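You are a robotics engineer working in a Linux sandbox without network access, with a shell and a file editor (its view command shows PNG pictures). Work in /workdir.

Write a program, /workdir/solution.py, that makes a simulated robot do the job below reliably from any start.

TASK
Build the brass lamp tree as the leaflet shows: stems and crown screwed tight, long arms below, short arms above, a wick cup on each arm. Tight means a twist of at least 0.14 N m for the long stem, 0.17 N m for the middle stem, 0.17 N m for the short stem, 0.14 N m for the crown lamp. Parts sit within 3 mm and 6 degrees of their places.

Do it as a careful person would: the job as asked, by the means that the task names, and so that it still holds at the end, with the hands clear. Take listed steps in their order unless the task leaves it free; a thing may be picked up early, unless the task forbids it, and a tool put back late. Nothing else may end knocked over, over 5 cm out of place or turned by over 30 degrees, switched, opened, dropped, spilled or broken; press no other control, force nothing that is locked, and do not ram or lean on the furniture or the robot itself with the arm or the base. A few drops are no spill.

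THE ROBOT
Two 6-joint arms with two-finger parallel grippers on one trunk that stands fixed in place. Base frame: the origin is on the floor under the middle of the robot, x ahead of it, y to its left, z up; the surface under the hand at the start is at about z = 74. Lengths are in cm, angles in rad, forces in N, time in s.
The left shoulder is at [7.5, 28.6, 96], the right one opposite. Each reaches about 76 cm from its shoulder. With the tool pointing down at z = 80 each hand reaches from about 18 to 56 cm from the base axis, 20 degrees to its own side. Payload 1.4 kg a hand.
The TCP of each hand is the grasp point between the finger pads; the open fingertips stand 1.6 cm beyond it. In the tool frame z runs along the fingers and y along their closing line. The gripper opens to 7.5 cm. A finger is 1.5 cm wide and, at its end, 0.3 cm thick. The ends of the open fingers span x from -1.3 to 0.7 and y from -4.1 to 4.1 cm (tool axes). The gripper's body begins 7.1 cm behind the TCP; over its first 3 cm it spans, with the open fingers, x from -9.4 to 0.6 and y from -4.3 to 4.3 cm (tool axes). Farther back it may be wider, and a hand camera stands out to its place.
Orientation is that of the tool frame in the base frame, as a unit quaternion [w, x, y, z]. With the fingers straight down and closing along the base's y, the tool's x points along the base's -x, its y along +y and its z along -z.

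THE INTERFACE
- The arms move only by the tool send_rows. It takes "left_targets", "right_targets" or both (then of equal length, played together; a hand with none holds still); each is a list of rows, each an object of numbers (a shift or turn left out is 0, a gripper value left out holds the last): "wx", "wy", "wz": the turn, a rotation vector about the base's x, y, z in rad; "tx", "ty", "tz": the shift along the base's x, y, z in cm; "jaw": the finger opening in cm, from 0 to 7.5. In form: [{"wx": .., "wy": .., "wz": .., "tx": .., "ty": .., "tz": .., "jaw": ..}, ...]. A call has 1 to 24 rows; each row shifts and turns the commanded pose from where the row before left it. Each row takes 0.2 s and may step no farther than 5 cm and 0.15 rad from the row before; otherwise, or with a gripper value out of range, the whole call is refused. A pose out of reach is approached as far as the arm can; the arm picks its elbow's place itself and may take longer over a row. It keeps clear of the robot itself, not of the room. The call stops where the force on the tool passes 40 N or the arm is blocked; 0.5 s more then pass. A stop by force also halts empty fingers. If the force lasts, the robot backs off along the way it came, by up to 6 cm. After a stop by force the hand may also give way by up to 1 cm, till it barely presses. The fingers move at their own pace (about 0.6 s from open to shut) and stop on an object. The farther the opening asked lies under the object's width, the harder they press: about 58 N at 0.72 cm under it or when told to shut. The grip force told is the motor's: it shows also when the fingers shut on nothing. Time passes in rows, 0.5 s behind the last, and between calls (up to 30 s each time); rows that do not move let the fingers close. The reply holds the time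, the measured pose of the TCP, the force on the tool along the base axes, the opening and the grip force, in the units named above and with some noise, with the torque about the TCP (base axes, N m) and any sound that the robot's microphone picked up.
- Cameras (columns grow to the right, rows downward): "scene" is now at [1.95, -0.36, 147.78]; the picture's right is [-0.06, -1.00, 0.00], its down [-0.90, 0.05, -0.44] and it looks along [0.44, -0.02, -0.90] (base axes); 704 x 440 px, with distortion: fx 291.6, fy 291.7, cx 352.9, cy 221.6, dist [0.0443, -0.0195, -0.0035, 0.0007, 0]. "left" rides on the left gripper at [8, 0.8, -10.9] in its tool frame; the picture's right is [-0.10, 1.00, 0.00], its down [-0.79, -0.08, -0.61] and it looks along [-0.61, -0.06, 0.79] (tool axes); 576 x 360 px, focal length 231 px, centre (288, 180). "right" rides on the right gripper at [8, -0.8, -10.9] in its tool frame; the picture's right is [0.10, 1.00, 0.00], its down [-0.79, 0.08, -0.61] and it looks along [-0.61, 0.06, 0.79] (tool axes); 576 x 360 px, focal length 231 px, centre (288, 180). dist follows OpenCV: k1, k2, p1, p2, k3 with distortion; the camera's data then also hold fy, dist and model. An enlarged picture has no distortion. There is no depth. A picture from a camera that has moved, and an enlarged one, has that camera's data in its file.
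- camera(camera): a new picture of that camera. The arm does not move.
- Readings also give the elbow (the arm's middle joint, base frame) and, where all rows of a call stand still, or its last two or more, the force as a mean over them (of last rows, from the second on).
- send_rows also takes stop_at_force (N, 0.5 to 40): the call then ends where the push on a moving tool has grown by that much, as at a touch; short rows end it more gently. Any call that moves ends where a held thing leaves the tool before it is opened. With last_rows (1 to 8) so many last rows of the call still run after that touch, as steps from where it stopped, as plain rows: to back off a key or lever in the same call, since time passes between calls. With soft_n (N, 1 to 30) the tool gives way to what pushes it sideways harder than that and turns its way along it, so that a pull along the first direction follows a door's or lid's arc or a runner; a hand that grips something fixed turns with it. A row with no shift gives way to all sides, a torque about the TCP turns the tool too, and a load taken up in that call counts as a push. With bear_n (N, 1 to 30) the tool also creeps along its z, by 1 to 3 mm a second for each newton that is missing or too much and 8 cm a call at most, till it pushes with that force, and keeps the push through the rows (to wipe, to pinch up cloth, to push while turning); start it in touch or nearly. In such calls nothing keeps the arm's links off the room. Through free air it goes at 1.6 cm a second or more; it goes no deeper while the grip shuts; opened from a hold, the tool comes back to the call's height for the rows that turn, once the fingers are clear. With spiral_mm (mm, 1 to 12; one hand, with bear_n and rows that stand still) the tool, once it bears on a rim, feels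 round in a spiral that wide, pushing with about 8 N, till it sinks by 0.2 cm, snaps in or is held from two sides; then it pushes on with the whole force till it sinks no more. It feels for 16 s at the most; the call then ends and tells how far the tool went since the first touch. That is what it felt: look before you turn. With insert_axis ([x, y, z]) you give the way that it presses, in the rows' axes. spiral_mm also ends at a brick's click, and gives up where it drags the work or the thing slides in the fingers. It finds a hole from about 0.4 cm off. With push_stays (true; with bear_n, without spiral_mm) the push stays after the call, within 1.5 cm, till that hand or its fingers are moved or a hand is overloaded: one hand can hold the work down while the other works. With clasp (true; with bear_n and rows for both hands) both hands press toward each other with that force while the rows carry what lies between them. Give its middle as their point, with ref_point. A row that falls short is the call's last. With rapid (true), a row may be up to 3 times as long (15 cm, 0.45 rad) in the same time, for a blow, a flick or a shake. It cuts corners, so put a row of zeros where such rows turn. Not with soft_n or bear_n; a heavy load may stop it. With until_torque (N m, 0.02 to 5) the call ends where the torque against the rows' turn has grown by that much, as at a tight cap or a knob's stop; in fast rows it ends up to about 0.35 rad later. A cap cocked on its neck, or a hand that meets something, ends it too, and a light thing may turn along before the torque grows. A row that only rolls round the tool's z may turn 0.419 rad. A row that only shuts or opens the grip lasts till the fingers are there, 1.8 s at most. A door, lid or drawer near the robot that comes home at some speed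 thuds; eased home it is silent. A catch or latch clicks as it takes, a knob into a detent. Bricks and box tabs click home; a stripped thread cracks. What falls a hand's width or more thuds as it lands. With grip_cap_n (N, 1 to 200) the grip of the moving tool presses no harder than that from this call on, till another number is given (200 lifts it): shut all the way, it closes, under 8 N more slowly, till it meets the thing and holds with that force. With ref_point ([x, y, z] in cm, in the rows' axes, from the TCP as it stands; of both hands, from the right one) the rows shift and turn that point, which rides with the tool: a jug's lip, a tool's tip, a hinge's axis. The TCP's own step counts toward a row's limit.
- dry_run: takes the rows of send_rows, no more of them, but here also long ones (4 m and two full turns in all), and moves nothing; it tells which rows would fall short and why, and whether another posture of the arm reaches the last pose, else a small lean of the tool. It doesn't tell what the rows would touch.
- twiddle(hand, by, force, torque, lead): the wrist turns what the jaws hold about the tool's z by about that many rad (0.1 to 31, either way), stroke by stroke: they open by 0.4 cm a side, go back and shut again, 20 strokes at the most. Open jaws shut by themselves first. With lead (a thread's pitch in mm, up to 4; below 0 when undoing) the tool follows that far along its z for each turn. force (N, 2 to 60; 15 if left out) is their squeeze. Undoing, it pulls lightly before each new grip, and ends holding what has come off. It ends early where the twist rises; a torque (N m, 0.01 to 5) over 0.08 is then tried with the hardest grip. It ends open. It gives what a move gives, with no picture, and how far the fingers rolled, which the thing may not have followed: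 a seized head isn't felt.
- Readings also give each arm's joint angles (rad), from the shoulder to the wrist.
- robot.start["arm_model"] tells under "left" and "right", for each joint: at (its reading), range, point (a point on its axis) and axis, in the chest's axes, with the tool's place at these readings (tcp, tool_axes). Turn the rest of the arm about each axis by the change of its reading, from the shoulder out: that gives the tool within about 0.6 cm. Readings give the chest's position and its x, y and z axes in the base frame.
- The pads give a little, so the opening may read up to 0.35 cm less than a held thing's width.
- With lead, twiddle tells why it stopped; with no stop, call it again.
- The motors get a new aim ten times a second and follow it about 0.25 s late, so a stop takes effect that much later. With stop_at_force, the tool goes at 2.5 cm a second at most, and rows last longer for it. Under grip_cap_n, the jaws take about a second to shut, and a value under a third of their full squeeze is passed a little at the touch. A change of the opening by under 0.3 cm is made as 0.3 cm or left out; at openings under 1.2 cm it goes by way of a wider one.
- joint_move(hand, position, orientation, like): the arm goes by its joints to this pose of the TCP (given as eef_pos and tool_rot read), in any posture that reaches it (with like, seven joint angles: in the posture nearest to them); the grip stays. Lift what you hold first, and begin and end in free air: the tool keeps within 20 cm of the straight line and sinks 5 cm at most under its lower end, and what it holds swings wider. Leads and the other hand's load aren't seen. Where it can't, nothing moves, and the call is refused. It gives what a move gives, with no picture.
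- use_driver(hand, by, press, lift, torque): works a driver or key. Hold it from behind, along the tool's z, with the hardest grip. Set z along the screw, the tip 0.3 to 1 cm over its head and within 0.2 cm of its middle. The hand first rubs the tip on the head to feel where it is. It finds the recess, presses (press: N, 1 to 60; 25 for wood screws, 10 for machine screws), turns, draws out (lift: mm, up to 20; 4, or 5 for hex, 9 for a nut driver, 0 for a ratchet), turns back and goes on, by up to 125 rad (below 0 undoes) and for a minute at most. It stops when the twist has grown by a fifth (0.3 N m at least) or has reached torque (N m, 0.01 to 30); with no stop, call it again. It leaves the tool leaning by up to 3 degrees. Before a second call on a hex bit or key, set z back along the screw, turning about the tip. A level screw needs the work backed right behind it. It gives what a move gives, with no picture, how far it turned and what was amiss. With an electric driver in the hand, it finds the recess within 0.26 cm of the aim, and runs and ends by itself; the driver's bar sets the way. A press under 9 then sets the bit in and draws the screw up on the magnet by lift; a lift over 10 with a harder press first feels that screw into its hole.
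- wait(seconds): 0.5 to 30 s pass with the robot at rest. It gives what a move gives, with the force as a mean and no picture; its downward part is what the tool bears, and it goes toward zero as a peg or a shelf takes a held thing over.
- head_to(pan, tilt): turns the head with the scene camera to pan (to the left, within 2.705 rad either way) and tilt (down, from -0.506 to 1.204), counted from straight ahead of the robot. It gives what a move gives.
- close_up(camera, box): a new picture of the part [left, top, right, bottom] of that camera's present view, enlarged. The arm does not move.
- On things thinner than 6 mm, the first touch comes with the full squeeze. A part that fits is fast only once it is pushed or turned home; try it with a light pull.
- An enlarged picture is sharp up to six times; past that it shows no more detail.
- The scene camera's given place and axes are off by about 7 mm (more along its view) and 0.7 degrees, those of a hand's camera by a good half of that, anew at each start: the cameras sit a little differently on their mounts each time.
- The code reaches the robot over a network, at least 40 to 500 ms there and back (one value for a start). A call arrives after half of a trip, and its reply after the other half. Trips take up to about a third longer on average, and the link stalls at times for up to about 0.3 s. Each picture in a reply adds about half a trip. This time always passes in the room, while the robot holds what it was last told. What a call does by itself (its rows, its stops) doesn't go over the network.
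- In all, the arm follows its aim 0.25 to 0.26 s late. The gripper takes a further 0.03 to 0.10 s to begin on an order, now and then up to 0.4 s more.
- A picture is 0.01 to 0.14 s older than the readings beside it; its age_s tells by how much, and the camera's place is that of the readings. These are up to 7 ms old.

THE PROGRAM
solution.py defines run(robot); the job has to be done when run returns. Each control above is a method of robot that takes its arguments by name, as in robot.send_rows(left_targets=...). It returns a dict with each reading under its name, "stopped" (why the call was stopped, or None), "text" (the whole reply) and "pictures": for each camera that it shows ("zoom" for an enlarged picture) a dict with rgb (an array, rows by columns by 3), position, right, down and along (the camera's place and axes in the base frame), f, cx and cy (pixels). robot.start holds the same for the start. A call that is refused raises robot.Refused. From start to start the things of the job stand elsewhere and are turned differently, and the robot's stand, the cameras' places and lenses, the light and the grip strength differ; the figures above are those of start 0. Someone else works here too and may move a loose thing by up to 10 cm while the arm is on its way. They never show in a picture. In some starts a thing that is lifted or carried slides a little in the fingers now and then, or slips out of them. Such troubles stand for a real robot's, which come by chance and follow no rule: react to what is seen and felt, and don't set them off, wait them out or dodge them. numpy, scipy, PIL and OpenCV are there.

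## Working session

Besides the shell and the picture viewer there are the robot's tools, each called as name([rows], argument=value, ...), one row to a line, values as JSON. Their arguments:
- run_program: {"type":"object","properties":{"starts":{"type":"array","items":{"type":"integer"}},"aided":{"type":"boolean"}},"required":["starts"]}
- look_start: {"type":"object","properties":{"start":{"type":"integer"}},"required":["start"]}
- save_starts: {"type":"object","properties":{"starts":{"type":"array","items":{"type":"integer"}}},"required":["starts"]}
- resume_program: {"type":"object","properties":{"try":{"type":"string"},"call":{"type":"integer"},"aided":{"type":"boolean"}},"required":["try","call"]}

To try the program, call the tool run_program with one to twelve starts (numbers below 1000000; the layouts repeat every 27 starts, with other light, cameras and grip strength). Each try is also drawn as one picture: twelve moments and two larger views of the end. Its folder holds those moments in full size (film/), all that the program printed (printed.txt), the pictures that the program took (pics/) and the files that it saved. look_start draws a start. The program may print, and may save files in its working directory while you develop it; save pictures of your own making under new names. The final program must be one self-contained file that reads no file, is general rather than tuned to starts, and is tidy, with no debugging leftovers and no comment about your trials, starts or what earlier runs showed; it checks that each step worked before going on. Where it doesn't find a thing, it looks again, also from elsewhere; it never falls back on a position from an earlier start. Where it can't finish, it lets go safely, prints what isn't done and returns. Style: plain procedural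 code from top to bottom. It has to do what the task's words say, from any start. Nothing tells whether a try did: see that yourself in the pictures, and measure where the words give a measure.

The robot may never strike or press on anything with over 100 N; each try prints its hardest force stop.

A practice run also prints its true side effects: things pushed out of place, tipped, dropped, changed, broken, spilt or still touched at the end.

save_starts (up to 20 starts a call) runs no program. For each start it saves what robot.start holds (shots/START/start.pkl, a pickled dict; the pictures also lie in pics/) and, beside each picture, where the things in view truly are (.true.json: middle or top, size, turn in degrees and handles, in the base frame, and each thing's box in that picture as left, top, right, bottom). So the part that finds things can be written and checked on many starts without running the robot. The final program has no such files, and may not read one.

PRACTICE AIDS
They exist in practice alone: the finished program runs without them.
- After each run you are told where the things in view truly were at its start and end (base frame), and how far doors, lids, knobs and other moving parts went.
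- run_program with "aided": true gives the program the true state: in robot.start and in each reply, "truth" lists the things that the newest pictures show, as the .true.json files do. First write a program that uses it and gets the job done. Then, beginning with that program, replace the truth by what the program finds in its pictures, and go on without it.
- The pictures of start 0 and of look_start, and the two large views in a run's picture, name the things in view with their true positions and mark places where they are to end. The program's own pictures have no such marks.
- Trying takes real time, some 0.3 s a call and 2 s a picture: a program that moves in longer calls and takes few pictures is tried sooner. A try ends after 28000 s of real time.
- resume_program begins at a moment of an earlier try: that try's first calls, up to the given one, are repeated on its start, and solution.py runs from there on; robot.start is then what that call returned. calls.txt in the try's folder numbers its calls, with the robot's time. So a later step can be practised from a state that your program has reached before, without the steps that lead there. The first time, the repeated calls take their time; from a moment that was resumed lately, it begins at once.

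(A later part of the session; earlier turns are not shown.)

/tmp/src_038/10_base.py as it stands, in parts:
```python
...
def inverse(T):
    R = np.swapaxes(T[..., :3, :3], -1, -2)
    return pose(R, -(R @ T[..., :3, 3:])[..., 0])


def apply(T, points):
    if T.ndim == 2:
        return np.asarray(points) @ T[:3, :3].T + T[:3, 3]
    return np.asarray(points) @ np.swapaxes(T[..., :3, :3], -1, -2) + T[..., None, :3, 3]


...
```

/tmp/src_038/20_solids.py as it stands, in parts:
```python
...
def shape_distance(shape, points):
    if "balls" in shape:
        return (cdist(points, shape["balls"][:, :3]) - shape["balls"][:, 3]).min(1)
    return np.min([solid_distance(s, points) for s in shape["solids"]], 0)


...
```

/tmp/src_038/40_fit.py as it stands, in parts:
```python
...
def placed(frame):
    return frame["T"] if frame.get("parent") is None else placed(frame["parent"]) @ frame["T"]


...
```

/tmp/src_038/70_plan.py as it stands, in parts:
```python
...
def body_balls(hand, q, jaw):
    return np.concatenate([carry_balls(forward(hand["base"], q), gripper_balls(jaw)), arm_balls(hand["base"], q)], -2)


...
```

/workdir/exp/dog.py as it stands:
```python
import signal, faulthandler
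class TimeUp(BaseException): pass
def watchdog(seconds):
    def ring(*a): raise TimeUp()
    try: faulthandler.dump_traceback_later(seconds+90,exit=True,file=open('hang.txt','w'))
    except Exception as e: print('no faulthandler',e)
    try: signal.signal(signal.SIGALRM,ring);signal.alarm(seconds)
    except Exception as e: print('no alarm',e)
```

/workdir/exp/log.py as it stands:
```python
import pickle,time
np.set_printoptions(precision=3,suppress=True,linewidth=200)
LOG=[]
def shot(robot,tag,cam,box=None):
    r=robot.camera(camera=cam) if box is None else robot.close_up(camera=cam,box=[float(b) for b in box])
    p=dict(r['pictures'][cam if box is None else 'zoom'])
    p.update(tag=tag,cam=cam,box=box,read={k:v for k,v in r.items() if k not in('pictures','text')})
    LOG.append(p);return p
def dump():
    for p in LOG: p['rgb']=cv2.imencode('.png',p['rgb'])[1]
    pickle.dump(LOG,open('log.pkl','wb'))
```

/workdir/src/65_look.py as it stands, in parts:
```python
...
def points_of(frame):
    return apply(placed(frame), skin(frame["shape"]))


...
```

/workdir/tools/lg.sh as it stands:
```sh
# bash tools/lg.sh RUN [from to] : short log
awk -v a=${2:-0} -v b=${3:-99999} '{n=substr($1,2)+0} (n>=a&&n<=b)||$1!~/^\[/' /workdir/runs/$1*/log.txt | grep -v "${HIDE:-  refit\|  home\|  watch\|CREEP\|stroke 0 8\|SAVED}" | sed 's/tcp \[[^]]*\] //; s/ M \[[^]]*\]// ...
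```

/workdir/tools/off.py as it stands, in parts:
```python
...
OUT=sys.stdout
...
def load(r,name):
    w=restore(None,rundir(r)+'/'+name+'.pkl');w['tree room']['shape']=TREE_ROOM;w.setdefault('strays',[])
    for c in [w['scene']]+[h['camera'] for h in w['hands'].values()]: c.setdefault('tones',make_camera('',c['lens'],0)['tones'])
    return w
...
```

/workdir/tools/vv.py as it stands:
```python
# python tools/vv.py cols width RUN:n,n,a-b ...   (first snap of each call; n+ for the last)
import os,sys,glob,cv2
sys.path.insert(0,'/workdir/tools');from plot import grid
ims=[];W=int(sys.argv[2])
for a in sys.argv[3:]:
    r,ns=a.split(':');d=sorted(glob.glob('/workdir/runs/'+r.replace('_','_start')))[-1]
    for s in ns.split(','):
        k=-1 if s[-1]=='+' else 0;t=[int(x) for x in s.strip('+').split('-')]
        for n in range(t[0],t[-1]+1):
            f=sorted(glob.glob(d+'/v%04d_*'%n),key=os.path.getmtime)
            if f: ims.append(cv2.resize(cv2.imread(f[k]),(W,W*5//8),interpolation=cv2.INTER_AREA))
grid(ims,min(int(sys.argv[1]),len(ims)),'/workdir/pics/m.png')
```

```bash
cd /workdir && HIDE='SAVED\|restate\|CREEP\|refit\|STRAY\|home' W=150 bash tools/lg.sh 038_start122 870 1180 | grep -v 'thing long' | head -90;  HIDE='SAVED\|restate\|CREEP\|refit\|STRAY\|home\|thing\|watch' W=150 bash tools/lg.sh 038_start122 1650 1800 | head -40
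```

```text
[870 1294s] INSERT long arm lean 7
[872 1298s] lookout 19 124 2.86 hid 0.57 [ 53. 9. 112.]
[878 1307s] watch 3 0.84 [0. 0. 0.83] [ 0. 0. 243.]
[888 1317s] watch 3 0.84 [0. 0. 0.83] [ 0. 0. 265.]
[893 1321s] watch 3 0.84 [0. 0. 0.83] [ 0. 0. 268.]
[893 1321s] over [1.4 0.5 4.7] [ -6. -12. -2.] jaw 0.42 F [-3.7, 1.8, -0.5]
[894 1325s] down [ 1. -0.4 -1.9] [ 4. 1. -4.] jaw 0.42 F [-3.5, 2.3, 2.5]
[897 1325s] watch 3 0.84 [0. 0. 0.83] [ 0. 0. 260.]
[897 1325s] seen [ 1.2 -0.3 -2. ] [ 3. 2. -2.] jaw 0.42 F [-3.5, 2.3, 2.5]
[907 1335s] watch 3 0.85 [0. 0. 0.82] [ 0. 0. 275.]
[917 1345s] watch 3 0.85 [0. 0. 0.82] [ 0. 0. 274.]
[924 1355s] over [1.2 1.1 3.5] [ -5. -15. -1.] jaw 0.42 F [0.5, -1.4, -1.3]
[925 1358s] down [ 1.6 0.7 -1.3] [ 3. -6. -2.] jaw 0.42 F [-3.8, 1.8, 2.2]
[928 1358s] watch 3 0.84 [0. 0. 0.83] [ 0. 0. 266.]
[928 1358s] seen [ 1.6 0.8 -0.6] [ 2. -7. -1.] jaw 0.42 F [-3.8, 1.8, 2.2]
[939 1369s] watch 3 0.84 [0. 0. 0.83] [ 0. 0. 276.]
[949 1379s] watch 3 0.84 [0. 0. 0.83] [ 0. 0. 276.]
[956 1389s] over [2. 2. 3.3] [ -1. -16. 2.] jaw 0.42 F [1.6, -4.4, -2.1]
[957 1392s] down [ 1.4 5.3 -1.5] [ 17. -20. 0.] jaw 0.42 F [-4.9, 0.9, 1.2]
[960 1392s] watch 3 0.84 [0. 0. 0.8] [ 0. 0. 284.]
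[960 1392s] seen [ 0.9 5.4 -0.9] [ 16. -23. 3.] jaw 0.42 F [-4.9, 0.9, 1.2]
[971 1404s] watch 3 0.84 [0. 0.8 0.83] [ 0. 10. 304.]
[981 1415s] watch 3 0.84 [0. 0. 0.84] [ 0. 0. 243.]
[988 1425s] over [-0.5 -0.8 6. ] [ -9. -18. 6.] jaw 0.42 F [-3.1, 0.8, 1.0]
[989 1427s] down [-0.5 -1.8 -1.9] [ 3. -2. 0.] jaw 0.42 F [-4.3, 3.0, 3.8]
[992 1427s] watch 3 0.84 [0. 0. 0.83] [ 0. 0. 261.]
[992 1427s] seen [ 0.9 -0.7 -1.5] [-0. -9. 3.] jaw 0.42 F [-4.3, 3.0, 3.8]
[997 1432s] watch 3 0.84 [0. 0. 0.82] [ 0. 0. 261.]
[1007 1442s] watch 3 0.84 [0. 0. 0.82] [ 0. 0. 282.]
[1014 1452s] over [0.9 1.5 2.9] [ -9. -13. -0.] jaw 0.42 F [-1.2, 0.3, -2.4]
[1015 1454s] down [ 0.9 1.4 -0.9] [-4. -5. -0.] jaw 0.42 F [-2.6, -0.2, 2.4]
[1018 1454s] watch 3 0.84 [0. 0. 0.83] [ 0. 0. 267.]
[1018 1454s] seen [ 1.3 1.8 -0.3] [ -5. -12. -0.] jaw 0.42 F [-2.6, -0.2, 2.4]
[1029 1466s] watch 3 0.84 [0. 0. 0.83] [ 0. 0. 272.]
[1039 1476s] watch 3 0.84 [0. 0. 0.82] [ 0. 0. 272.]
[1046 1486s] over [2. 1.1 5.3] [-10. -18. 1.] jaw 0.42 F [0.1, -2.2, -2.2]
[1047 1489s] down [ 2. 1.6 -1.2] [ 3. -9. 3.] jaw 0.42 F [-3.5, 1.8, 2.9]
[1050 1489s] watch 3 0.84 [0. 0. 0.82] [ 0. 0. 269.]
[1050 1489s] seen [ 1.6 1.9 -0.6] [ 1. -12. 7.] jaw 0.42 F [-3.5, 1.8, 2.9]
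[1061 1501s] watch 3 0.84 [0. 0. 0.82] [ 0. 0. 272.]
[1071 1510s] watch 3 0.84 [0. 0. 0.85] [ 0. 0. 271.]
[1078 1520s] over [1.7 0.5 3.7] [ -4. -12. -1.] jaw 0.42 F [0.8, -3.1, -1.9]
[1079 1523s] down [ 1.8 1.3 -1.4] [ 6. -6. 1.] jaw 0.42 F [-4.4, 1.6, 2.8]
[1082 1523s] watch 3 0.85 [0. 0. 0.82] [ 0. 0. 266.]
[1082 1523s] seen [ 1.9 0.9 -0.8] [ 3. -5. 2.] jaw 0.42 F [-4.4, 1.6, 2.8]
[1093 1535s] watch 3 0.84 [0. 0. 0.83] [ 0. 0. 269.]
[1103 1545s] watch 3 0.84 [0. 0. 0.83] [ 0. 0. 275.]
[1110 1555s] over [2.6 0.3 2.8] [-18. -33. 1.] jaw 0.42 F [0.2, -3.9, -1.7]
[1111 1558s] down [ 2.9 1.9 -1.8] [ -4. -27. 3.] jaw 0.42 F [-4.1, -1.3, 3.4]
[1114 1558s] watch 3 0.84 [0. 0. 0.83] [ 0. 0. 268.]
[1114 1558s] seen [ 2.6 1.9 -1.1] [ -4. -33. 6.] jaw 0.42 F [-4.1, -1.3, 3.4]
[1125 1569s] watch 3 0.84 [0. 0. 0.83] [ 0. 0. 292.]
[1135 1579s] watch 3 0.84 [0. 0. 0.83] [ 0. 0. 255.]
[1142 1589s] over [ 3. -4.5 3. ] [-20. -11. 0.] jaw 0.42 F [-0.8, -3.7, -1.8]
[1143 1592s] down [ 3.5 -4.3 -2. ] [-12. -5. 0.] jaw 0.42 F [-5.0, -0.4, 3.5]
[1146 1592s] watch 3 0.84 [0. 0. 0.81] [ 0. 0. 250.]
[1146 1592s] seen [ 3.1 -3.7 -1.3] [-11. -13. 1.] jaw 0.42 F [-5.0, -0.4, 3.5]
[1157 1603s] watch 3 0.84 [0. 0. 0.83] [ 0. 0. 282.]
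[1167 1613s] watch 3 0.84 [0. 0.88 0.83] [ 0. 14. 301.]
[1174 1623s] over [-3. 8.7 5.1] [-10. -29. 5.] jaw 0.42 F [3.9, 2.3, -2.3]
[1175 1626s] down [-2.5 8.7 -1.1] [ -6. -19. 5.] jaw 0.42 F [0.9, 1.0, 4.2]
[1178 1626s] watch 3 0.84 [0. 0.91 0.8 ] [ 0. 11. 287.]
[1178 1626s] seen [-5.2 12.9 0.1] [ -3. -22. 3.] jaw 0.42 F [0.9, 1.0, 4.2]
[1179 1630s] TROUBLE the long arm does not go in
Traceback (most recent call last):
 File "solution.py", line 2602, in run
 try: trial(Spy(robot))
 ~~~~~^^^^^^^^^^^^
 File "solution.py", line 2527, in run
 job(world)
 ~~~^^^^^^^
 File "solution.py", line 2515, in build_tree
 add_part(world)
 ~~~~~~~~^^^^^^^
 File "solution.py", line 2496, in add_part
 mount(world, fetch(world, things[:1], [part]))
 ~~~~~^^^^^^^^^^^^^^^^^^^^^^^^^^^^^^^^^^^^^^^^^
 File "solution.py", line 2157, in mount
 insert(world, hand, part)
 ~~~~~~^^^^^^^^^^^^^^^^^^^
 File "solution.py", line 2108, in insert
 take_places(world, joints_for(hand["base"], tool_at(0, 0, 1.8)), None, seat_of(part)[:3, 3])
 ~~~~~~~~~~~^^^^^^^^^^^^^^^^^^^^^^^^^^^^^^^^^^^^^^^^^^^^^^^^^^^^^^^^^^^^^^^^^^^^^^^^^^^^^^^^^
 File "solution.py", line 1892, in take_places
 travel(world, helper, lookouts[np.argmin(costs)], WIDE_OPEN)
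 ~~~~~~^^^^^^^^^^^^^^^^^^^^^^^^^^^^^^^^^^^^^^^^^^^^^^^^^^^^^^
 File "solution.py", line 1846, in travel
 follow(hand, path, free=False, after=[jaw] if abs(jaw - hand["jaw"]) > 0.3 else [])
 ~~~~~~^^^^^^^^^^^^^^^^^^^^^^^^^^^^^^^^^^^^^^^^^^^^^^^^^^^^^^^^^^^^^^^^^^^^^^^^^^^^^
 File "solution.py", line 2608, in follow
[1650 2157s] INSERT long arm lean 2
[1653 2166s] lookout 27 113 3.06 hid 0.69 [ 52. 13. 111.]
[1670 2186s] over [1.9 0.9 5.5] [-12. -12. 8.] jaw 0.42 F [1.2, -1.3, -0.7]
[1671 2190s] down [ 2.4 0.8 -1. ] [-2. -0. 7.] jaw 0.42 F [-4.2, 0.6, 3.4]
[1674 2190s] seen [ 1.6 1.3 -0.3] [-3. -3. 29.] jaw 0.42 F [-4.2, 0.6, 3.4]
[1702 2221s] over [1.6 0.5 3.2] [-6. -1. 4.] jaw 0.42 F [-0.8, 0.0, -3.5]
[1703 2224s] down [ 1.4 -0.4 -4.8] [ 5. 17. 4.] jaw 0.42 F [-1.6, 1.3, 0.2]
[1704 2226s] pushed [ 3. -0.1 -18.3] [-5. -6. -4.] jaw 0.42 F [7.4, -6.1, -0.2]
[1707 2226s] seen [ 1.6 -0.9 -18.1] [ -5. -0. -10.] jaw 0.42 F [7.4, -6.1, -0.2]
[1712 2231s] SEAT long arm [ 0.3 0.3 -0.1] [-3. 31. 1.]
[1712 2231s] PICK the short arm right [ 48.4 -37.4 75.2] up 0.96 w 0.50 lean 1 cost 0.02 elbow 1.31
[1725 2248s] jaw 0.42
[1727 2250s] INSERT short arm lean 18
[1729 2254s] lookout 0 98 1.74 hid 0.34 [ 52. 13. 111.]
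[1747 2268s] over [-0.1 -0.6 6. ] [ -6. -12. 2.] jaw 0.42 F [-1.3, 0.3, -2.5]
[1748 2272s] down [-0.7 -0.3 -6.8] [11. 23. 3.] jaw 0.42 F [-2.9, 1.7, -1.3]
[1749 2274s] pushed [ 0.1 -0.1 -17.4] [-6. -2. -7.] jaw 0.42 F [5.3, -3.8, 4.2]
[1752 2274s] seen [ -0.4 -0.5 -17.2] [ -1. 0. -12.] jaw 0.42 F [5.3, -3.8, 4.2]
[1757 2279s] SEAT short arm [ 0. -0.4 0.2] [-4. 40. 1.]
[1757 2279s] PICK the short arm right [ 57. -31.8 76. ] up 0.96 w 0.50 lean 23 cost 0.21 elbow 1.21
[1766 2290s] jaw 0.46
[1768 2292s] INSERT short arm lean 8
[1770 2298s] lookout 0 109 1.74 hid 0.33 [ 52. 13. 111.]
[1789 2313s] over [-0.2 -0.6 4.4] [-12. -12. 7.] jaw 0.46 F [3.2, -1.0, -1.4]
[1790 2318s] down [ 0.5 -1.2 -5.4] [ 5. 15. 9.] jaw 0.46 F [-2.6, 0.5, -0.7]
[1791 2320s] pushed [ -0. -0.7 -17.3] [ -0. -10. -3.] jaw 0.46 F [5.8, -1.3, 3.5]
[1794 2320s] seen [ -0.2 -0.3 -17.1] [ -4. -12. -1.] jaw 0.46 F [5.8, -1.3, 3.5]
[1799 2325s] SEAT short arm [ 0.2 -0.2 0.3] [-0. 38. 2.]
[1799 2325s] PICK the short arm right [ 65. -19.7 75.2] up 0.96 w 0.50 lean 58 cost 3.81 elbow 0.79
Traceback (most recent call last):
 File "solution.py", line 2602, in run
 try: trial(Spy(robot))
 ~~~~~^^^^^^^^^^^^
 File "solution.py", line 2527, in run
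 job(world)
 ~~~^^^^^^^
 File "solution.py", line 2515, in build_tree
 add_part(world)
 ~~~~~~~~^^^^^^^
 File "solution.py", line 2496, in add_part
```

```bash
cd /workdir && HIDE='SAVED\|restate\|refit\|STRAY\|thing\|watch' W=190 bash tools/lg.sh 038_start122 853 1050 | grep '^\[' | head -70; python tools/vv.py 3 600 038_122:915-917,926-928
```

```text
[853 1265s] PICK the long arm right [ 42.4 -24.4 75.5] up 0.99 w 0.50 lean 10 cost 0.03 elbow 1.55
[863 1286s] home 2 [ -1. 2.2 -15.3] -> [ 0.7 0.2 -1.3] [-5. -4. 3.]
[865 1288s] home 1 [ 0.9 -0.7 -12.8] -> [-2.1 0.5 0.4] [4. 8. 2.]
[867 1290s] home 1 [ 0.2 -2.9 -1.4] -> [-0.1 0.2 -0.8] [ 4. 6. -2.]
[868 1292s] jaw 0.42
[869 1294s] home 0 [ 2.9 -0.1 0.9] -> [ 2.9 -0.1 0.9] [ 1. -16. -0.]
[870 1294s] INSERT long arm lean 7
[872 1298s] lookout 19 124 2.86 hid 0.57 [ 53. 9. 112.]
[879 1310s] home 1 [ 0.5 0.2 -8.6] -> [-0.7 1.7 -0.6] [5. 7. 7.]
[885 1317s] home 6 [ 0.6 0.7 -4. ] -> [0.2 0.3 0.9] [-6. -4. 7.]
[890 1321s] home 2 [1. 1.6 0. ] -> [-0. 0.2 0.2] [-2. -3. 1.]
[893 1321s] over [1.4 0.5 4.7] [ -6. -12. -2.] jaw 0.42 F [-3.7, 1.8, -0.5]
[894 1325s] down [ 1. -0.4 -1.9] [ 4. 1. -4.] jaw 0.42 F [-3.5, 2.3, 2.5]
[897 1325s] seen [ 1.2 -0.3 -2. ] [ 3. 2. -2.] jaw 0.42 F [-3.5, 2.3, 2.5]
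[904 1335s] home 6 [-0.3 2. 1.3] -> [-0. 0. 0.4] [-7. -2. 4.]
[914 1345s] home 7 [-0.4 1.2 1. ] -> [-0.2 0.9 0.7] [-2. -1. 2.]
[924 1355s] home 7 [-0.3 1.6 1.2] -> [-0.6 0.8 -0. ] [-2. 6. 1.]
[924 1355s] over [1.2 1.1 3.5] [ -5. -15. -1.] jaw 0.42 F [0.5, -1.4, -1.3]
[925 1358s] down [ 1.6 0.7 -1.3] [ 3. -6. -2.] jaw 0.42 F [-3.8, 1.8, 2.2]
[928 1358s] seen [ 1.6 0.8 -0.6] [ 2. -7. -1.] jaw 0.42 F [-3.8, 1.8, 2.2]
[936 1369s] home 7 [-1.1 1.8 0. ] -> [-0.7 1. 0.3] [-7. 3. 1.]
[946 1379s] home 7 [-1.1 2.1 -0. ] -> [-1.3 1.7 0.1] [-1. 1. -1.]
[956 1389s] home 7 [-0.9 2.5 0.3] -> [-1.8 1.9 0.2] [-6. 7. -2.]
[956 1389s] over [2. 2. 3.3] [ -1. -16. 2.] jaw 0.42 F [1.6, -4.4, -2.1]
[957 1392s] down [ 1.4 5.3 -1.5] [ 17. -20. 0.] jaw 0.42 F [-4.9, 0.9, 1.2]
[960 1392s] seen [ 0.9 5.4 -0.9] [ 16. -23. 3.] jaw 0.42 F [-4.9, 0.9, 1.2]
[968 1404s] home 7 [-11.2 -9.4 -1.7] -> [-6.8 -5.1 -2.4] [-24. 14. -3.]
[978 1415s] home 7 [-11.4 -10.8 -3. ] -> [-1.5 0.9 -0.4] [-9. -3. -1.]
[988 1425s] home 7 [ 3.2 2.2 -0.9] -> [-0.2 0.1 -0.5] [-1. 3. -6.]
[988 1425s] over [-0.5 -0.8 6. ] [ -9. -18. 6.] jaw 0.42 F [-3.1, 0.8, 1.0]
[989 1427s] down [-0.5 -1.8 -1.9] [ 3. -2. 0.] jaw 0.42 F [-4.3, 3.0, 3.8]
[992 1427s] seen [ 0.9 -0.7 -1.5] [-0. -9. 3.] jaw 0.42 F [-4.3, 3.0, 3.8]
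[994 1432s] home 1 [0.5 1.7 1.9] -> [0. 0.2 1.6] [ 1. -0. 10.]
[1004 1442s] home 7 [0.8 1.6 3.1] -> [-3.2 -0. 1. ] [-2. 18. -3.]
[1014 1452s] home 7 [-2.6 0.5 0.5] -> [-1.5 0.4 0.6] [ 3. 4. -0.]
[1014 1452s] over [0.9 1.5 2.9] [ -9. -13. -0.] jaw 0.42 F [-1.2, 0.3, -2.4]
[1015 1454s] down [ 0.9 1.4 -0.9] [-4. -5. -0.] jaw 0.42 F [-2.6, -0.2, 2.4]
[1018 1454s] seen [ 1.3 1.8 -0.3] [ -5. -12. -0.] jaw 0.42 F [-2.6, -0.2, 2.4]
[1026 1466s] home 7 [-3.2 1.6 -0.5] -> [-2. 1.6 -0.3] [ 4. 4. -2.]
[1036 1476s] home 7 [-2.5 2.3 0. ] -> [-2.8 2.1 -0.1] [-1. 4. 2.]
[1046 1486s] home 7 [-2.3 2.5 0. ] -> [-2.5 2.5 -0.2] [ 0. 5. -1.]
[1046 1486s] over [2. 1.1 5.3] [-10. -18. 1.] jaw 0.42 F [0.1, -2.2, -2.2]
[1047 1489s] down [ 2. 1.6 -1.2] [ 3. -9. 3.] jaw 0.42 F [-3.5, 1.8, 2.9]
[1050 1489s] seen [ 1.6 1.9 -0.6] [ 1. -12. 7.] jaw 0.42 F [-3.5, 1.8, 2.9]
```

View /workdir/pics/m.png

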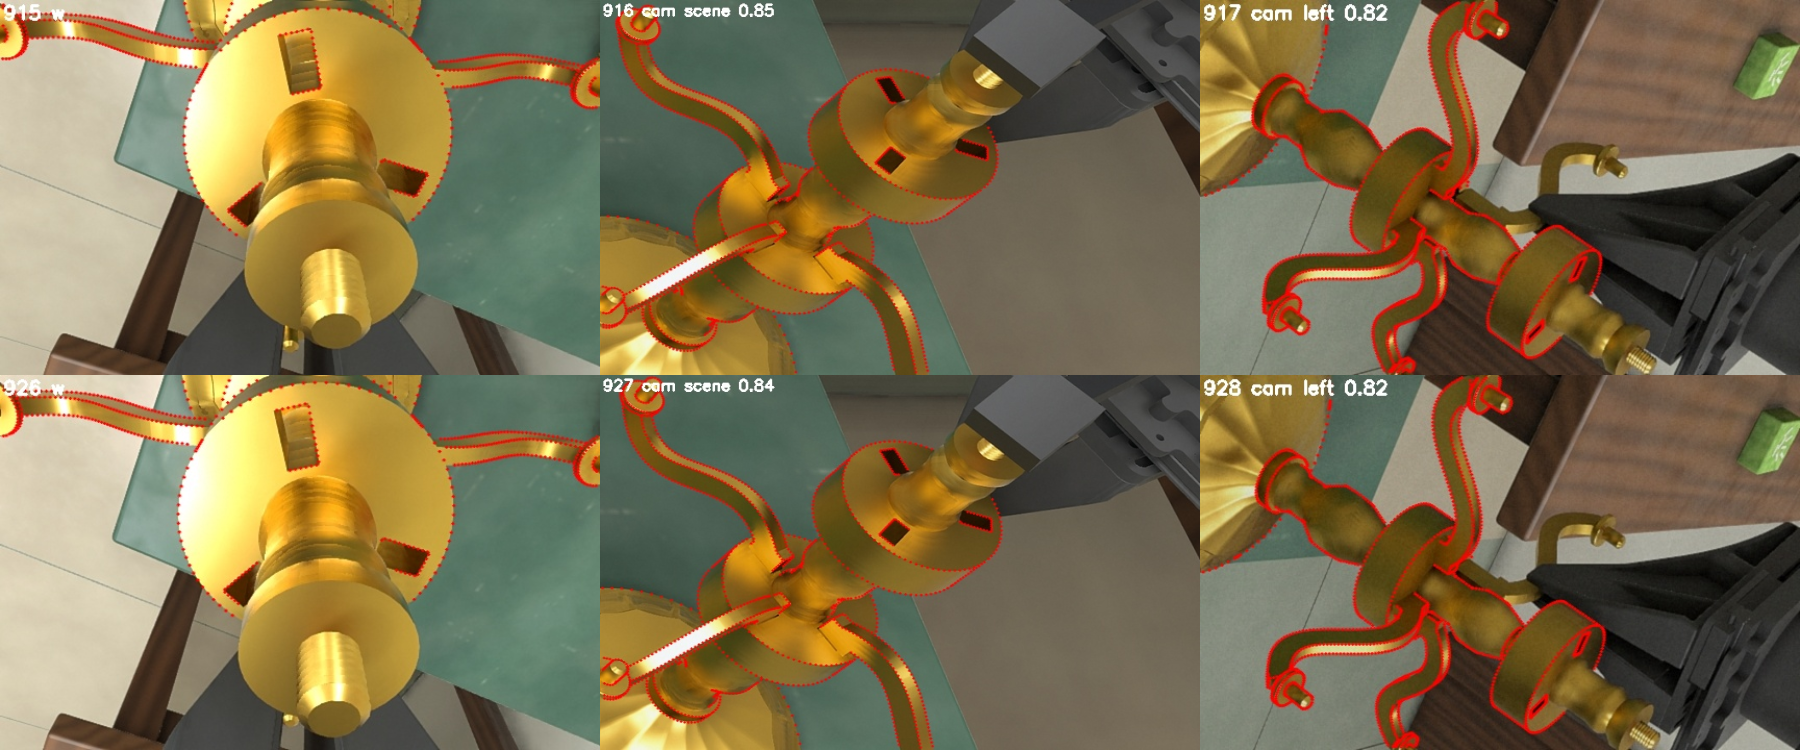

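```bash
cd /workdir && cat tools/off.py; cat src/35_arms.py | sed -n 45,111p; ls runs/038_start122/*.pkl | tr '\n' ' ' | sed 's#runs/038_start122/##g'
```

```text
# offline helpers: exec(open('tools/off.py').read())
import pickle,sys,os,time,json,glob
os.makedirs('/tmp/dry',exist_ok=True);os.chdir('/tmp/dry')
exec(compile(''.join(open(f).read() for f in sorted(glob.glob('/workdir/src/[0-9]*.py'))+['/workdir/exp/dog.py','/workdir/exp/log.py','/workdir/exp/dbg.py']),'all','exec'))
sys.path.insert(0,'/workdir/tools');from plot import grid
OUT=sys.stdout
def rundir(r): return sorted(glob.glob('/workdir/runs/'+r))[-1] if glob.glob('/workdir/runs/'+r) else sorted(glob.glob('/workdir/runs/'+r+'*'))[-1]
def load(r,name):
    w=restore(None,rundir(r)+'/'+name+'.pkl');w['tree room']['shape']=TREE_ROOM;w.setdefault('strays',[])
    for c in [w['scene']]+[h['camera'] for h in w['hands'].values()]: c.setdefault('tones',make_camera('',c['lens'],0)['tones'])
    return w
def pic(r,n):
    calls=[int(l.split()[0]) for l in open(rundir(r)+'/calls.txt') if l.split()[-1] in('close_up','camera')];fs=sorted(glob.glob(rundir(r)+'/pics/*.png'),key=lambda f:int(os.path.basename(f).split('_')[0]))
    f=fs[calls.index(n)-len(calls)];p=json.load(open(f[:-3]+'json'));p['rgb']=cv2.imread(f)[...,::-1].copy();return p
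def hand_at(w,r,side,n,jaw=None):
    m=[m for m in pickle.load(open(rundir(r)+'/moves.pkl','rb')) if m['side']==side and m['n']<=n][-1];h=w['hands'][side]
    h['q']=m['q'];h['T']=forward(h['base'],h['q']);h['jaw']=jaw or h['jaw']
    h['shape']=ball_shape(np.vstack([gripper_balls(h['jaw']),carry_balls(inverse(h['T']),arm_balls(h['base'],h['q']))]));return h
    axes = [frame[..., :3, :3] @ axis for frame, axis in zip(frames, JOINT_AXES)]
    return np.stack([np.concatenate([np.cross(axis, (frames[-1] - frame)[..., :3, 3]), axis], -1)
                     for frame, axis in zip(frames, axes)], -1)


def finger_balls():
    """Balls (x, y, z, radius) that fill a shut finger on the tool's +y side."""
    balls = []
    for z in (1.45, 1.1, 0.7, 0.25, -0.3, -0.95, -1.7, -2.6, -3.7, -5.0, -6.4):
        radius = np.interp(z, (-5, -2.9, -1.35, 1.5), (1.05, 0.62, 0.34, 0.15))
        back = np.interp(z, (-5, -4, -3, 0.12, 1.55), (-9.4, -6.3, -4.6, -1.85, -0.65))
        xs = np.linspace(back + radius, 0.68 - radius, int((0.68 - back) / (2 * radius + 0.08)) + 1)
        balls += [(x, radius, z, radius) for x in xs]
    return np.array(balls)


FINGER_BALLS = finger_balls()
PALM_BALLS = np.array([(x, y, -8.3, 1.4) for x in np.linspace(-8.2, -0.7, 5) for y in np.linspace(-3.1, 3.1, 4)]
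                      + [(-4.4, 0, z, 3.1) for z in (-10.5, -13)] + [(-4.4, 0, -16.6, 3.8)]
                      + [(x, 0, -11.8, 1.1) for x in np.arange(-0.5, 7, 1.4)] + [(7.7, y, -12.5, 2.05) for y in (-0.7, 0.7)])
OUTMOST = np.vstack([FINGER_BALLS[:4], PALM_BALLS[[0, 3, 16, 19, 22, -2, -1]]])
LINK_BALLS = {1: np.array([(0, 0, z, 4.8) for z in np.arange(2, 28, 4.0)]),
              2: np.array([(-5.8 * (1 - z / FOREARM), 0, z, 4.3) for z in range(1, 26, 3)] + [(0, 0, z, 4) for z in range(4, 20, 3)]),
              3: np.array([(0, 0, 3.7, 3.9), (-3.8, 0, 3.5, 3.4), (-4, 0, WRIST, 3.5), (-7, 0, WRIST, 3.5)])}
FINGER_EDGE = np.array([(-4.5, 0.16, -2.99), (-1.79, 0, 0.12), (-0.66, 0.01, 1.46), (-0.49, 0.01, 1.57),
                        (0.48, 0.01, 1.55), (0.59, 0.24, 1.48), (0.69, 0.67, -1.35), (0.76, 1.24, -2.93),
                        (0.78, 2.1, -5.04)])


def gripper_balls(jaw):
    finger = FINGER_BALLS + np.asarray(jaw)[..., None, None] * [0, 0.5, 0, 0]
    palm = np.broadcast_to(PALM_BALLS, np.shape(jaw) + PALM_BALLS.shape)
    return np.concatenate([finger, finger * [1, -1, 1, 1], palm], -2)


def carry_balls(T, balls):
    centres = apply(T, balls[..., :3])
    return np.concatenate([centres, np.broadcast_to(balls[..., 3:], centres.shape[:-1] + (1,))], -1)


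def arm_balls(base, q):
    frames = links(base, q)
    return np.concatenate([carry_balls(frames[k], balls) for k, balls in LINK_BALLS.items()], -2)


def ball_shape(balls):
    centre = balls[:, :3].mean(0)
    return {"solids": [], "balls": balls, "middle": centre, "radius": np.max(norm(balls[:, :3] - centre) + balls[:, 3]),
            "box": np.array([(balls[:, :3] - balls[:, 3:]).min(0), (balls[:, :3] + balls[:, 3:]).max(0)])}


def finger_outlines():
    """The edges of the open fingers that stand out against the room in their own camera."""
    rows = []
    for mirror in ((1, 1, 1), (1, -1, 1)):
        line = (FINGER_EDGE + [0, WIDE_OPEN / 2, 0]) * mirror
        rows += [edge_rows(a + fractions(norm(b - a), 0.15)[:, None] * (b - a), unit(b - a), UP, -UP)
                 for a, b in zip(line, line[1:])]
    return {"solids": [], "edges": np.vstack(rows), "middle": np.zeros(3), "radius": 8}


def camera_mount(side):
    along, right = unit([-0.609, -0.0595 * SIDE[side], 0.791]), unit([-0.0972 * SIDE[side], 0.9953, 0])
    down = unit(np.cross(along, right))
    return pose(np.c_[np.cross(down, along), down, along], (8.0, 0.78 * SIDE[side], -10.93))


k1004.pkl k1015.pkl k1026.pkl k1036.pkl k104.pkl k1047.pkl k1058.pkl k1068.pkl k1079.pkl k1090.pkl k1100.pkl k1111.pkl k1122.pkl k113.pkl k1132.pkl k1143.pkl k1154.pkl k1164.pkl k117.pkl k1175.pkl k1185.pkl k1194.pkl k122.pkl k1251.pkl k1253.pkl k1259.pkl k126.pkl k1266.pkl k1270.pkl k1275.pkl k1279.pkl k128.pkl k1290.pkl k1300.pkl k1311.pkl k1322.pkl k1332.pkl k1343.pkl k135.pkl k1354.pkl k1364.pkl k1375.pkl k1386.pkl k1396.pkl k140.pkl k1407.pkl k1418.pkl k1428.pkl k1439.pkl k1450.pkl k146.pkl k1460.pkl k1471.pkl k1482.pkl k1492.pkl k1503.pkl k151.pkl k1514.pkl k1524.pkl k153.pkl k1535.pkl k1546.pkl k1556.pkl k1567.pkl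 k1578.pkl k1584.pkl k162.pkl k1641.pkl k1643.pkl k1649.pkl k1656.pkl k166.pkl k1667.pkl k1671.pkl k1682.pkl k1692.pkl k1704.pkl k1709.pkl k1715.pkl k1717.pkl k172.pkl k1726.pkl k1729.pkl k1740.pkl k1744.pkl k1749.pkl k1754.pkl k1760.pkl k1762.pkl k1767.pkl k1770.pkl k1781.pkl k1786.pkl k179.pkl k1791.pkl k1796.pkl k1803.pkl k1807.pkl k181.pkl k1818.pkl k1822.pkl k1828.pkl k1832.pkl k1835.pkl k1843.pkl k1848.pkl k1855.pkl k1862.pkl k1867.pkl k1872.pkl k1878.pkl k1880.pkl k1885.pkl k1889.pkl k1894.pkl k190.pkl k1901.pkl k1903.pkl k1969.pkl k197.pkl k1971.pkl k1978.pkl k1985.pkl k1990.pkl k1995.pkl k2000.pkl k2005.pkl k202.pkl k2044.pkl k2051.pkl k2053.pkl k2058.pkl k2068.pkl k207.pkl k2073.pkl k2078.pkl k2083.pkl k2090.pkl k2092.pkl k2098.pkl k2105.pkl k2112.pkl k2117.pkl k212.pkl k2124.pkl k2129.pkl k2135.pkl k2137.pkl k2143.pkl k2147.pkl k2154.pkl k2159.pkl k2164.pkl k2171.pkl k2173.pkl k2178.pkl k218.pkl k2181.pkl k2188.pkl k2192.pkl k2197.pkl k2202.pkl k2211.pkl k2213.pkl k2220.pkl k2227.pkl k2232.pkl k2237.pkl k2242.pkl k2251.pkl k2253.pkl k2262.pkl k2269.pkl k2275.pkl k2280.pkl k2285.pkl k2295.pkl k2297.pkl k2303.pkl k259.pkl k269.pkl k271.pkl k278.pkl k285.pkl k292.pkl k297.pkl k302.pkl k308.pkl k369.pkl k371.pkl k379.pkl k386.pkl k395.pkl k399.pkl k407.pkl k412.pkl k417.pkl k459.pkl k465.pkl k467.pkl k474.pkl k478.pkl k483.pkl k491.pkl k493.pkl k500.pkl k506.pkl k512.pkl k519.pkl k524.pkl k529.pkl k535.pkl k537.pkl k546.pkl k550.pkl k555.pkl k562.pkl k564.pkl k571.pkl k578.pkl k585.pkl k590.pkl k594.pkl k60.pkl k601.pkl k606.pkl k611.pkl k616.pkl k62.pkl k658.pkl k665.pkl k667.pkl k673.pkl k676.pkl k681.pkl k691.pkl k702.pkl k707.pkl k716.pkl k720.pkl k727.pkl k733.pkl k743.pkl k748.pkl k758.pkl k763.pkl k772.pkl k774.pkl k782.pkl k789.pkl k800.pkl k810.pkl k815.pkl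 k820.pkl k825.pkl k830.pkl k836.pkl k838.pkl k843.pkl k847.pkl k852.pkl k860.pkl k863.pkl k869.pkl k875.pkl k885.pkl k890.pkl k894.pkl k904.pkl k914.pkl k925.pkl k936.pkl k946.pkl k957.pkl k968.pkl k978.pkl k989.pkl k99.pkl k994.pkl moves.pkl t1179.pkl t1571.pkl t1910.pkl t309.pkl t69.pkl w1248.pkl w147.pkl w1638.pkl w1712.pkl w1757.pkl w1799.pkl w1875.pkl w1963.pkl w2047.pkl w2086.pkl w2132.pkl w2167.pkl w2205.pkl w2245.pkl w2288.pkl w262.pkl w305.pkl w363.pkl w462.pkl w532.pkl w57.pkl w661.pkl w710.pkl w766.pkl w833.pkl w95.pkl 
```

```bash
cd /workdir && cat > /tmp/a.py <<'E'
exec(open('/workdir/tools/off.py').read())
for k in 'k885 k890 k894 k904 k914 k925 k936 k946 k957 k1026 k1036 k1047 k1058 k1290 k1300 k1322 k1332 k1667 k1682 k1692 k1704'.split():
    w=load('038_start122',k);h=w['builder']
    b=body_balls(h,h['q'],h['jaw']);loc=apply(inverse(h['T']),b[:,:3])
    out=[]
    for p in w['tree']:
        d=shape_distance(p['shape'],apply(inverse(placed(p)),b[:,:3]))-b[:,3];i=d.argmin()
        if d[i]<0.9: out.append((p['kind'],round(d[i],2),loc[i].round(1).tolist(),b[i,3].round(1)))
    top=w['tree'][5];pts=points_of(top);tt=pts[pts[:,2]>pts[:,2].max()-0.05].mean(0)
    print(k,out,'top in tool',apply(inverse(h['T']),tt).round(2),file=OUT)
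E
python /tmp/a.py 2>&1 | sed 's/np.float64//g'
```

```text
k885 [('three-slot hub', (0.7), [0.4, -0.5, -0.9], (0.3))] top in tool [ 4.08 -0.19 -7.13]
k890 [('three-slot hub', (0.65), [0.4, -0.5, -0.9], (0.3))] top in tool [ 4.01 -0.21 -7.1 ]
k894 [('three-slot hub', (0.7), [0.3, -0.6, -1.7], (0.4))] top in tool [ 4.15 -0.19 -7.73]
k904 [('three-slot hub', (0.55), [0.4, -0.5, -1.0], (0.3))] top in tool [ 3.97 -0.27 -7.24]
k914 [('three-slot hub', (0.59), [0.4, -0.5, -0.9], (0.3))] top in tool [ 3.97 -0.3  -7.28]
k925 [('three-slot hub', (0.69), [0.3, -0.6, -1.7], (0.4))] top in tool [ 4.13 -0.34 -7.65]
k936 [('three-slot hub', (0.55), [0.4, -0.5, -1.0], (0.3))] top in tool [ 3.94 -0.37 -7.1 ]
k946 [('three-slot hub', (0.57), [0.4, -0.5, -0.9], (0.3))] top in tool [ 3.94 -0.45 -7.21]
k957 [('three-slot hub', (0.63), [0.3, -0.6, -1.7], (0.4))] top in tool [ 4.13 -0.63 -7.66]
k1026 [('three-slot hub', (0.53), [0.4, -0.5, -1.0], (0.3))] top in tool [ 3.79 -0.32 -7.03]
k1036 [('three-slot hub', (0.57), [0.4, -0.5, -1.0], (0.3))] top in tool [ 3.85 -0.36 -7.09]
k1047 [('three-slot hub', (0.68), [0.3, -0.6, -1.7], (0.4))] top in tool [ 4.07 -0.39 -7.7 ]
k1058 [('three-slot hub', (0.6), [0.4, -0.5, -0.9], (0.3))] top in tool [ 3.89 -0.35 -7.15]
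k1290 [] top in tool [ 5.07 -0.26 -7.28]
k1300 [] top in tool [ 5.08 -0.2  -7.38]
k1322 [] top in tool [ 5.02 -0.43 -7.26]
k1332 [] top in tool [ 5.03 -0.51 -7.35]
k1667 [] top in tool [ 3.89 -0.25 -7.54]
k1682 [] top in tool [ 3.84 -0.39 -7.77]
k1692 [] top in tool [ 3.91 -0.33 -7.75]
k1704 [('short stem', (0.69), [3.7, 0.0, -11.8], (1.1))] top in tool [ 3.95 -0.23 -9.91]
```

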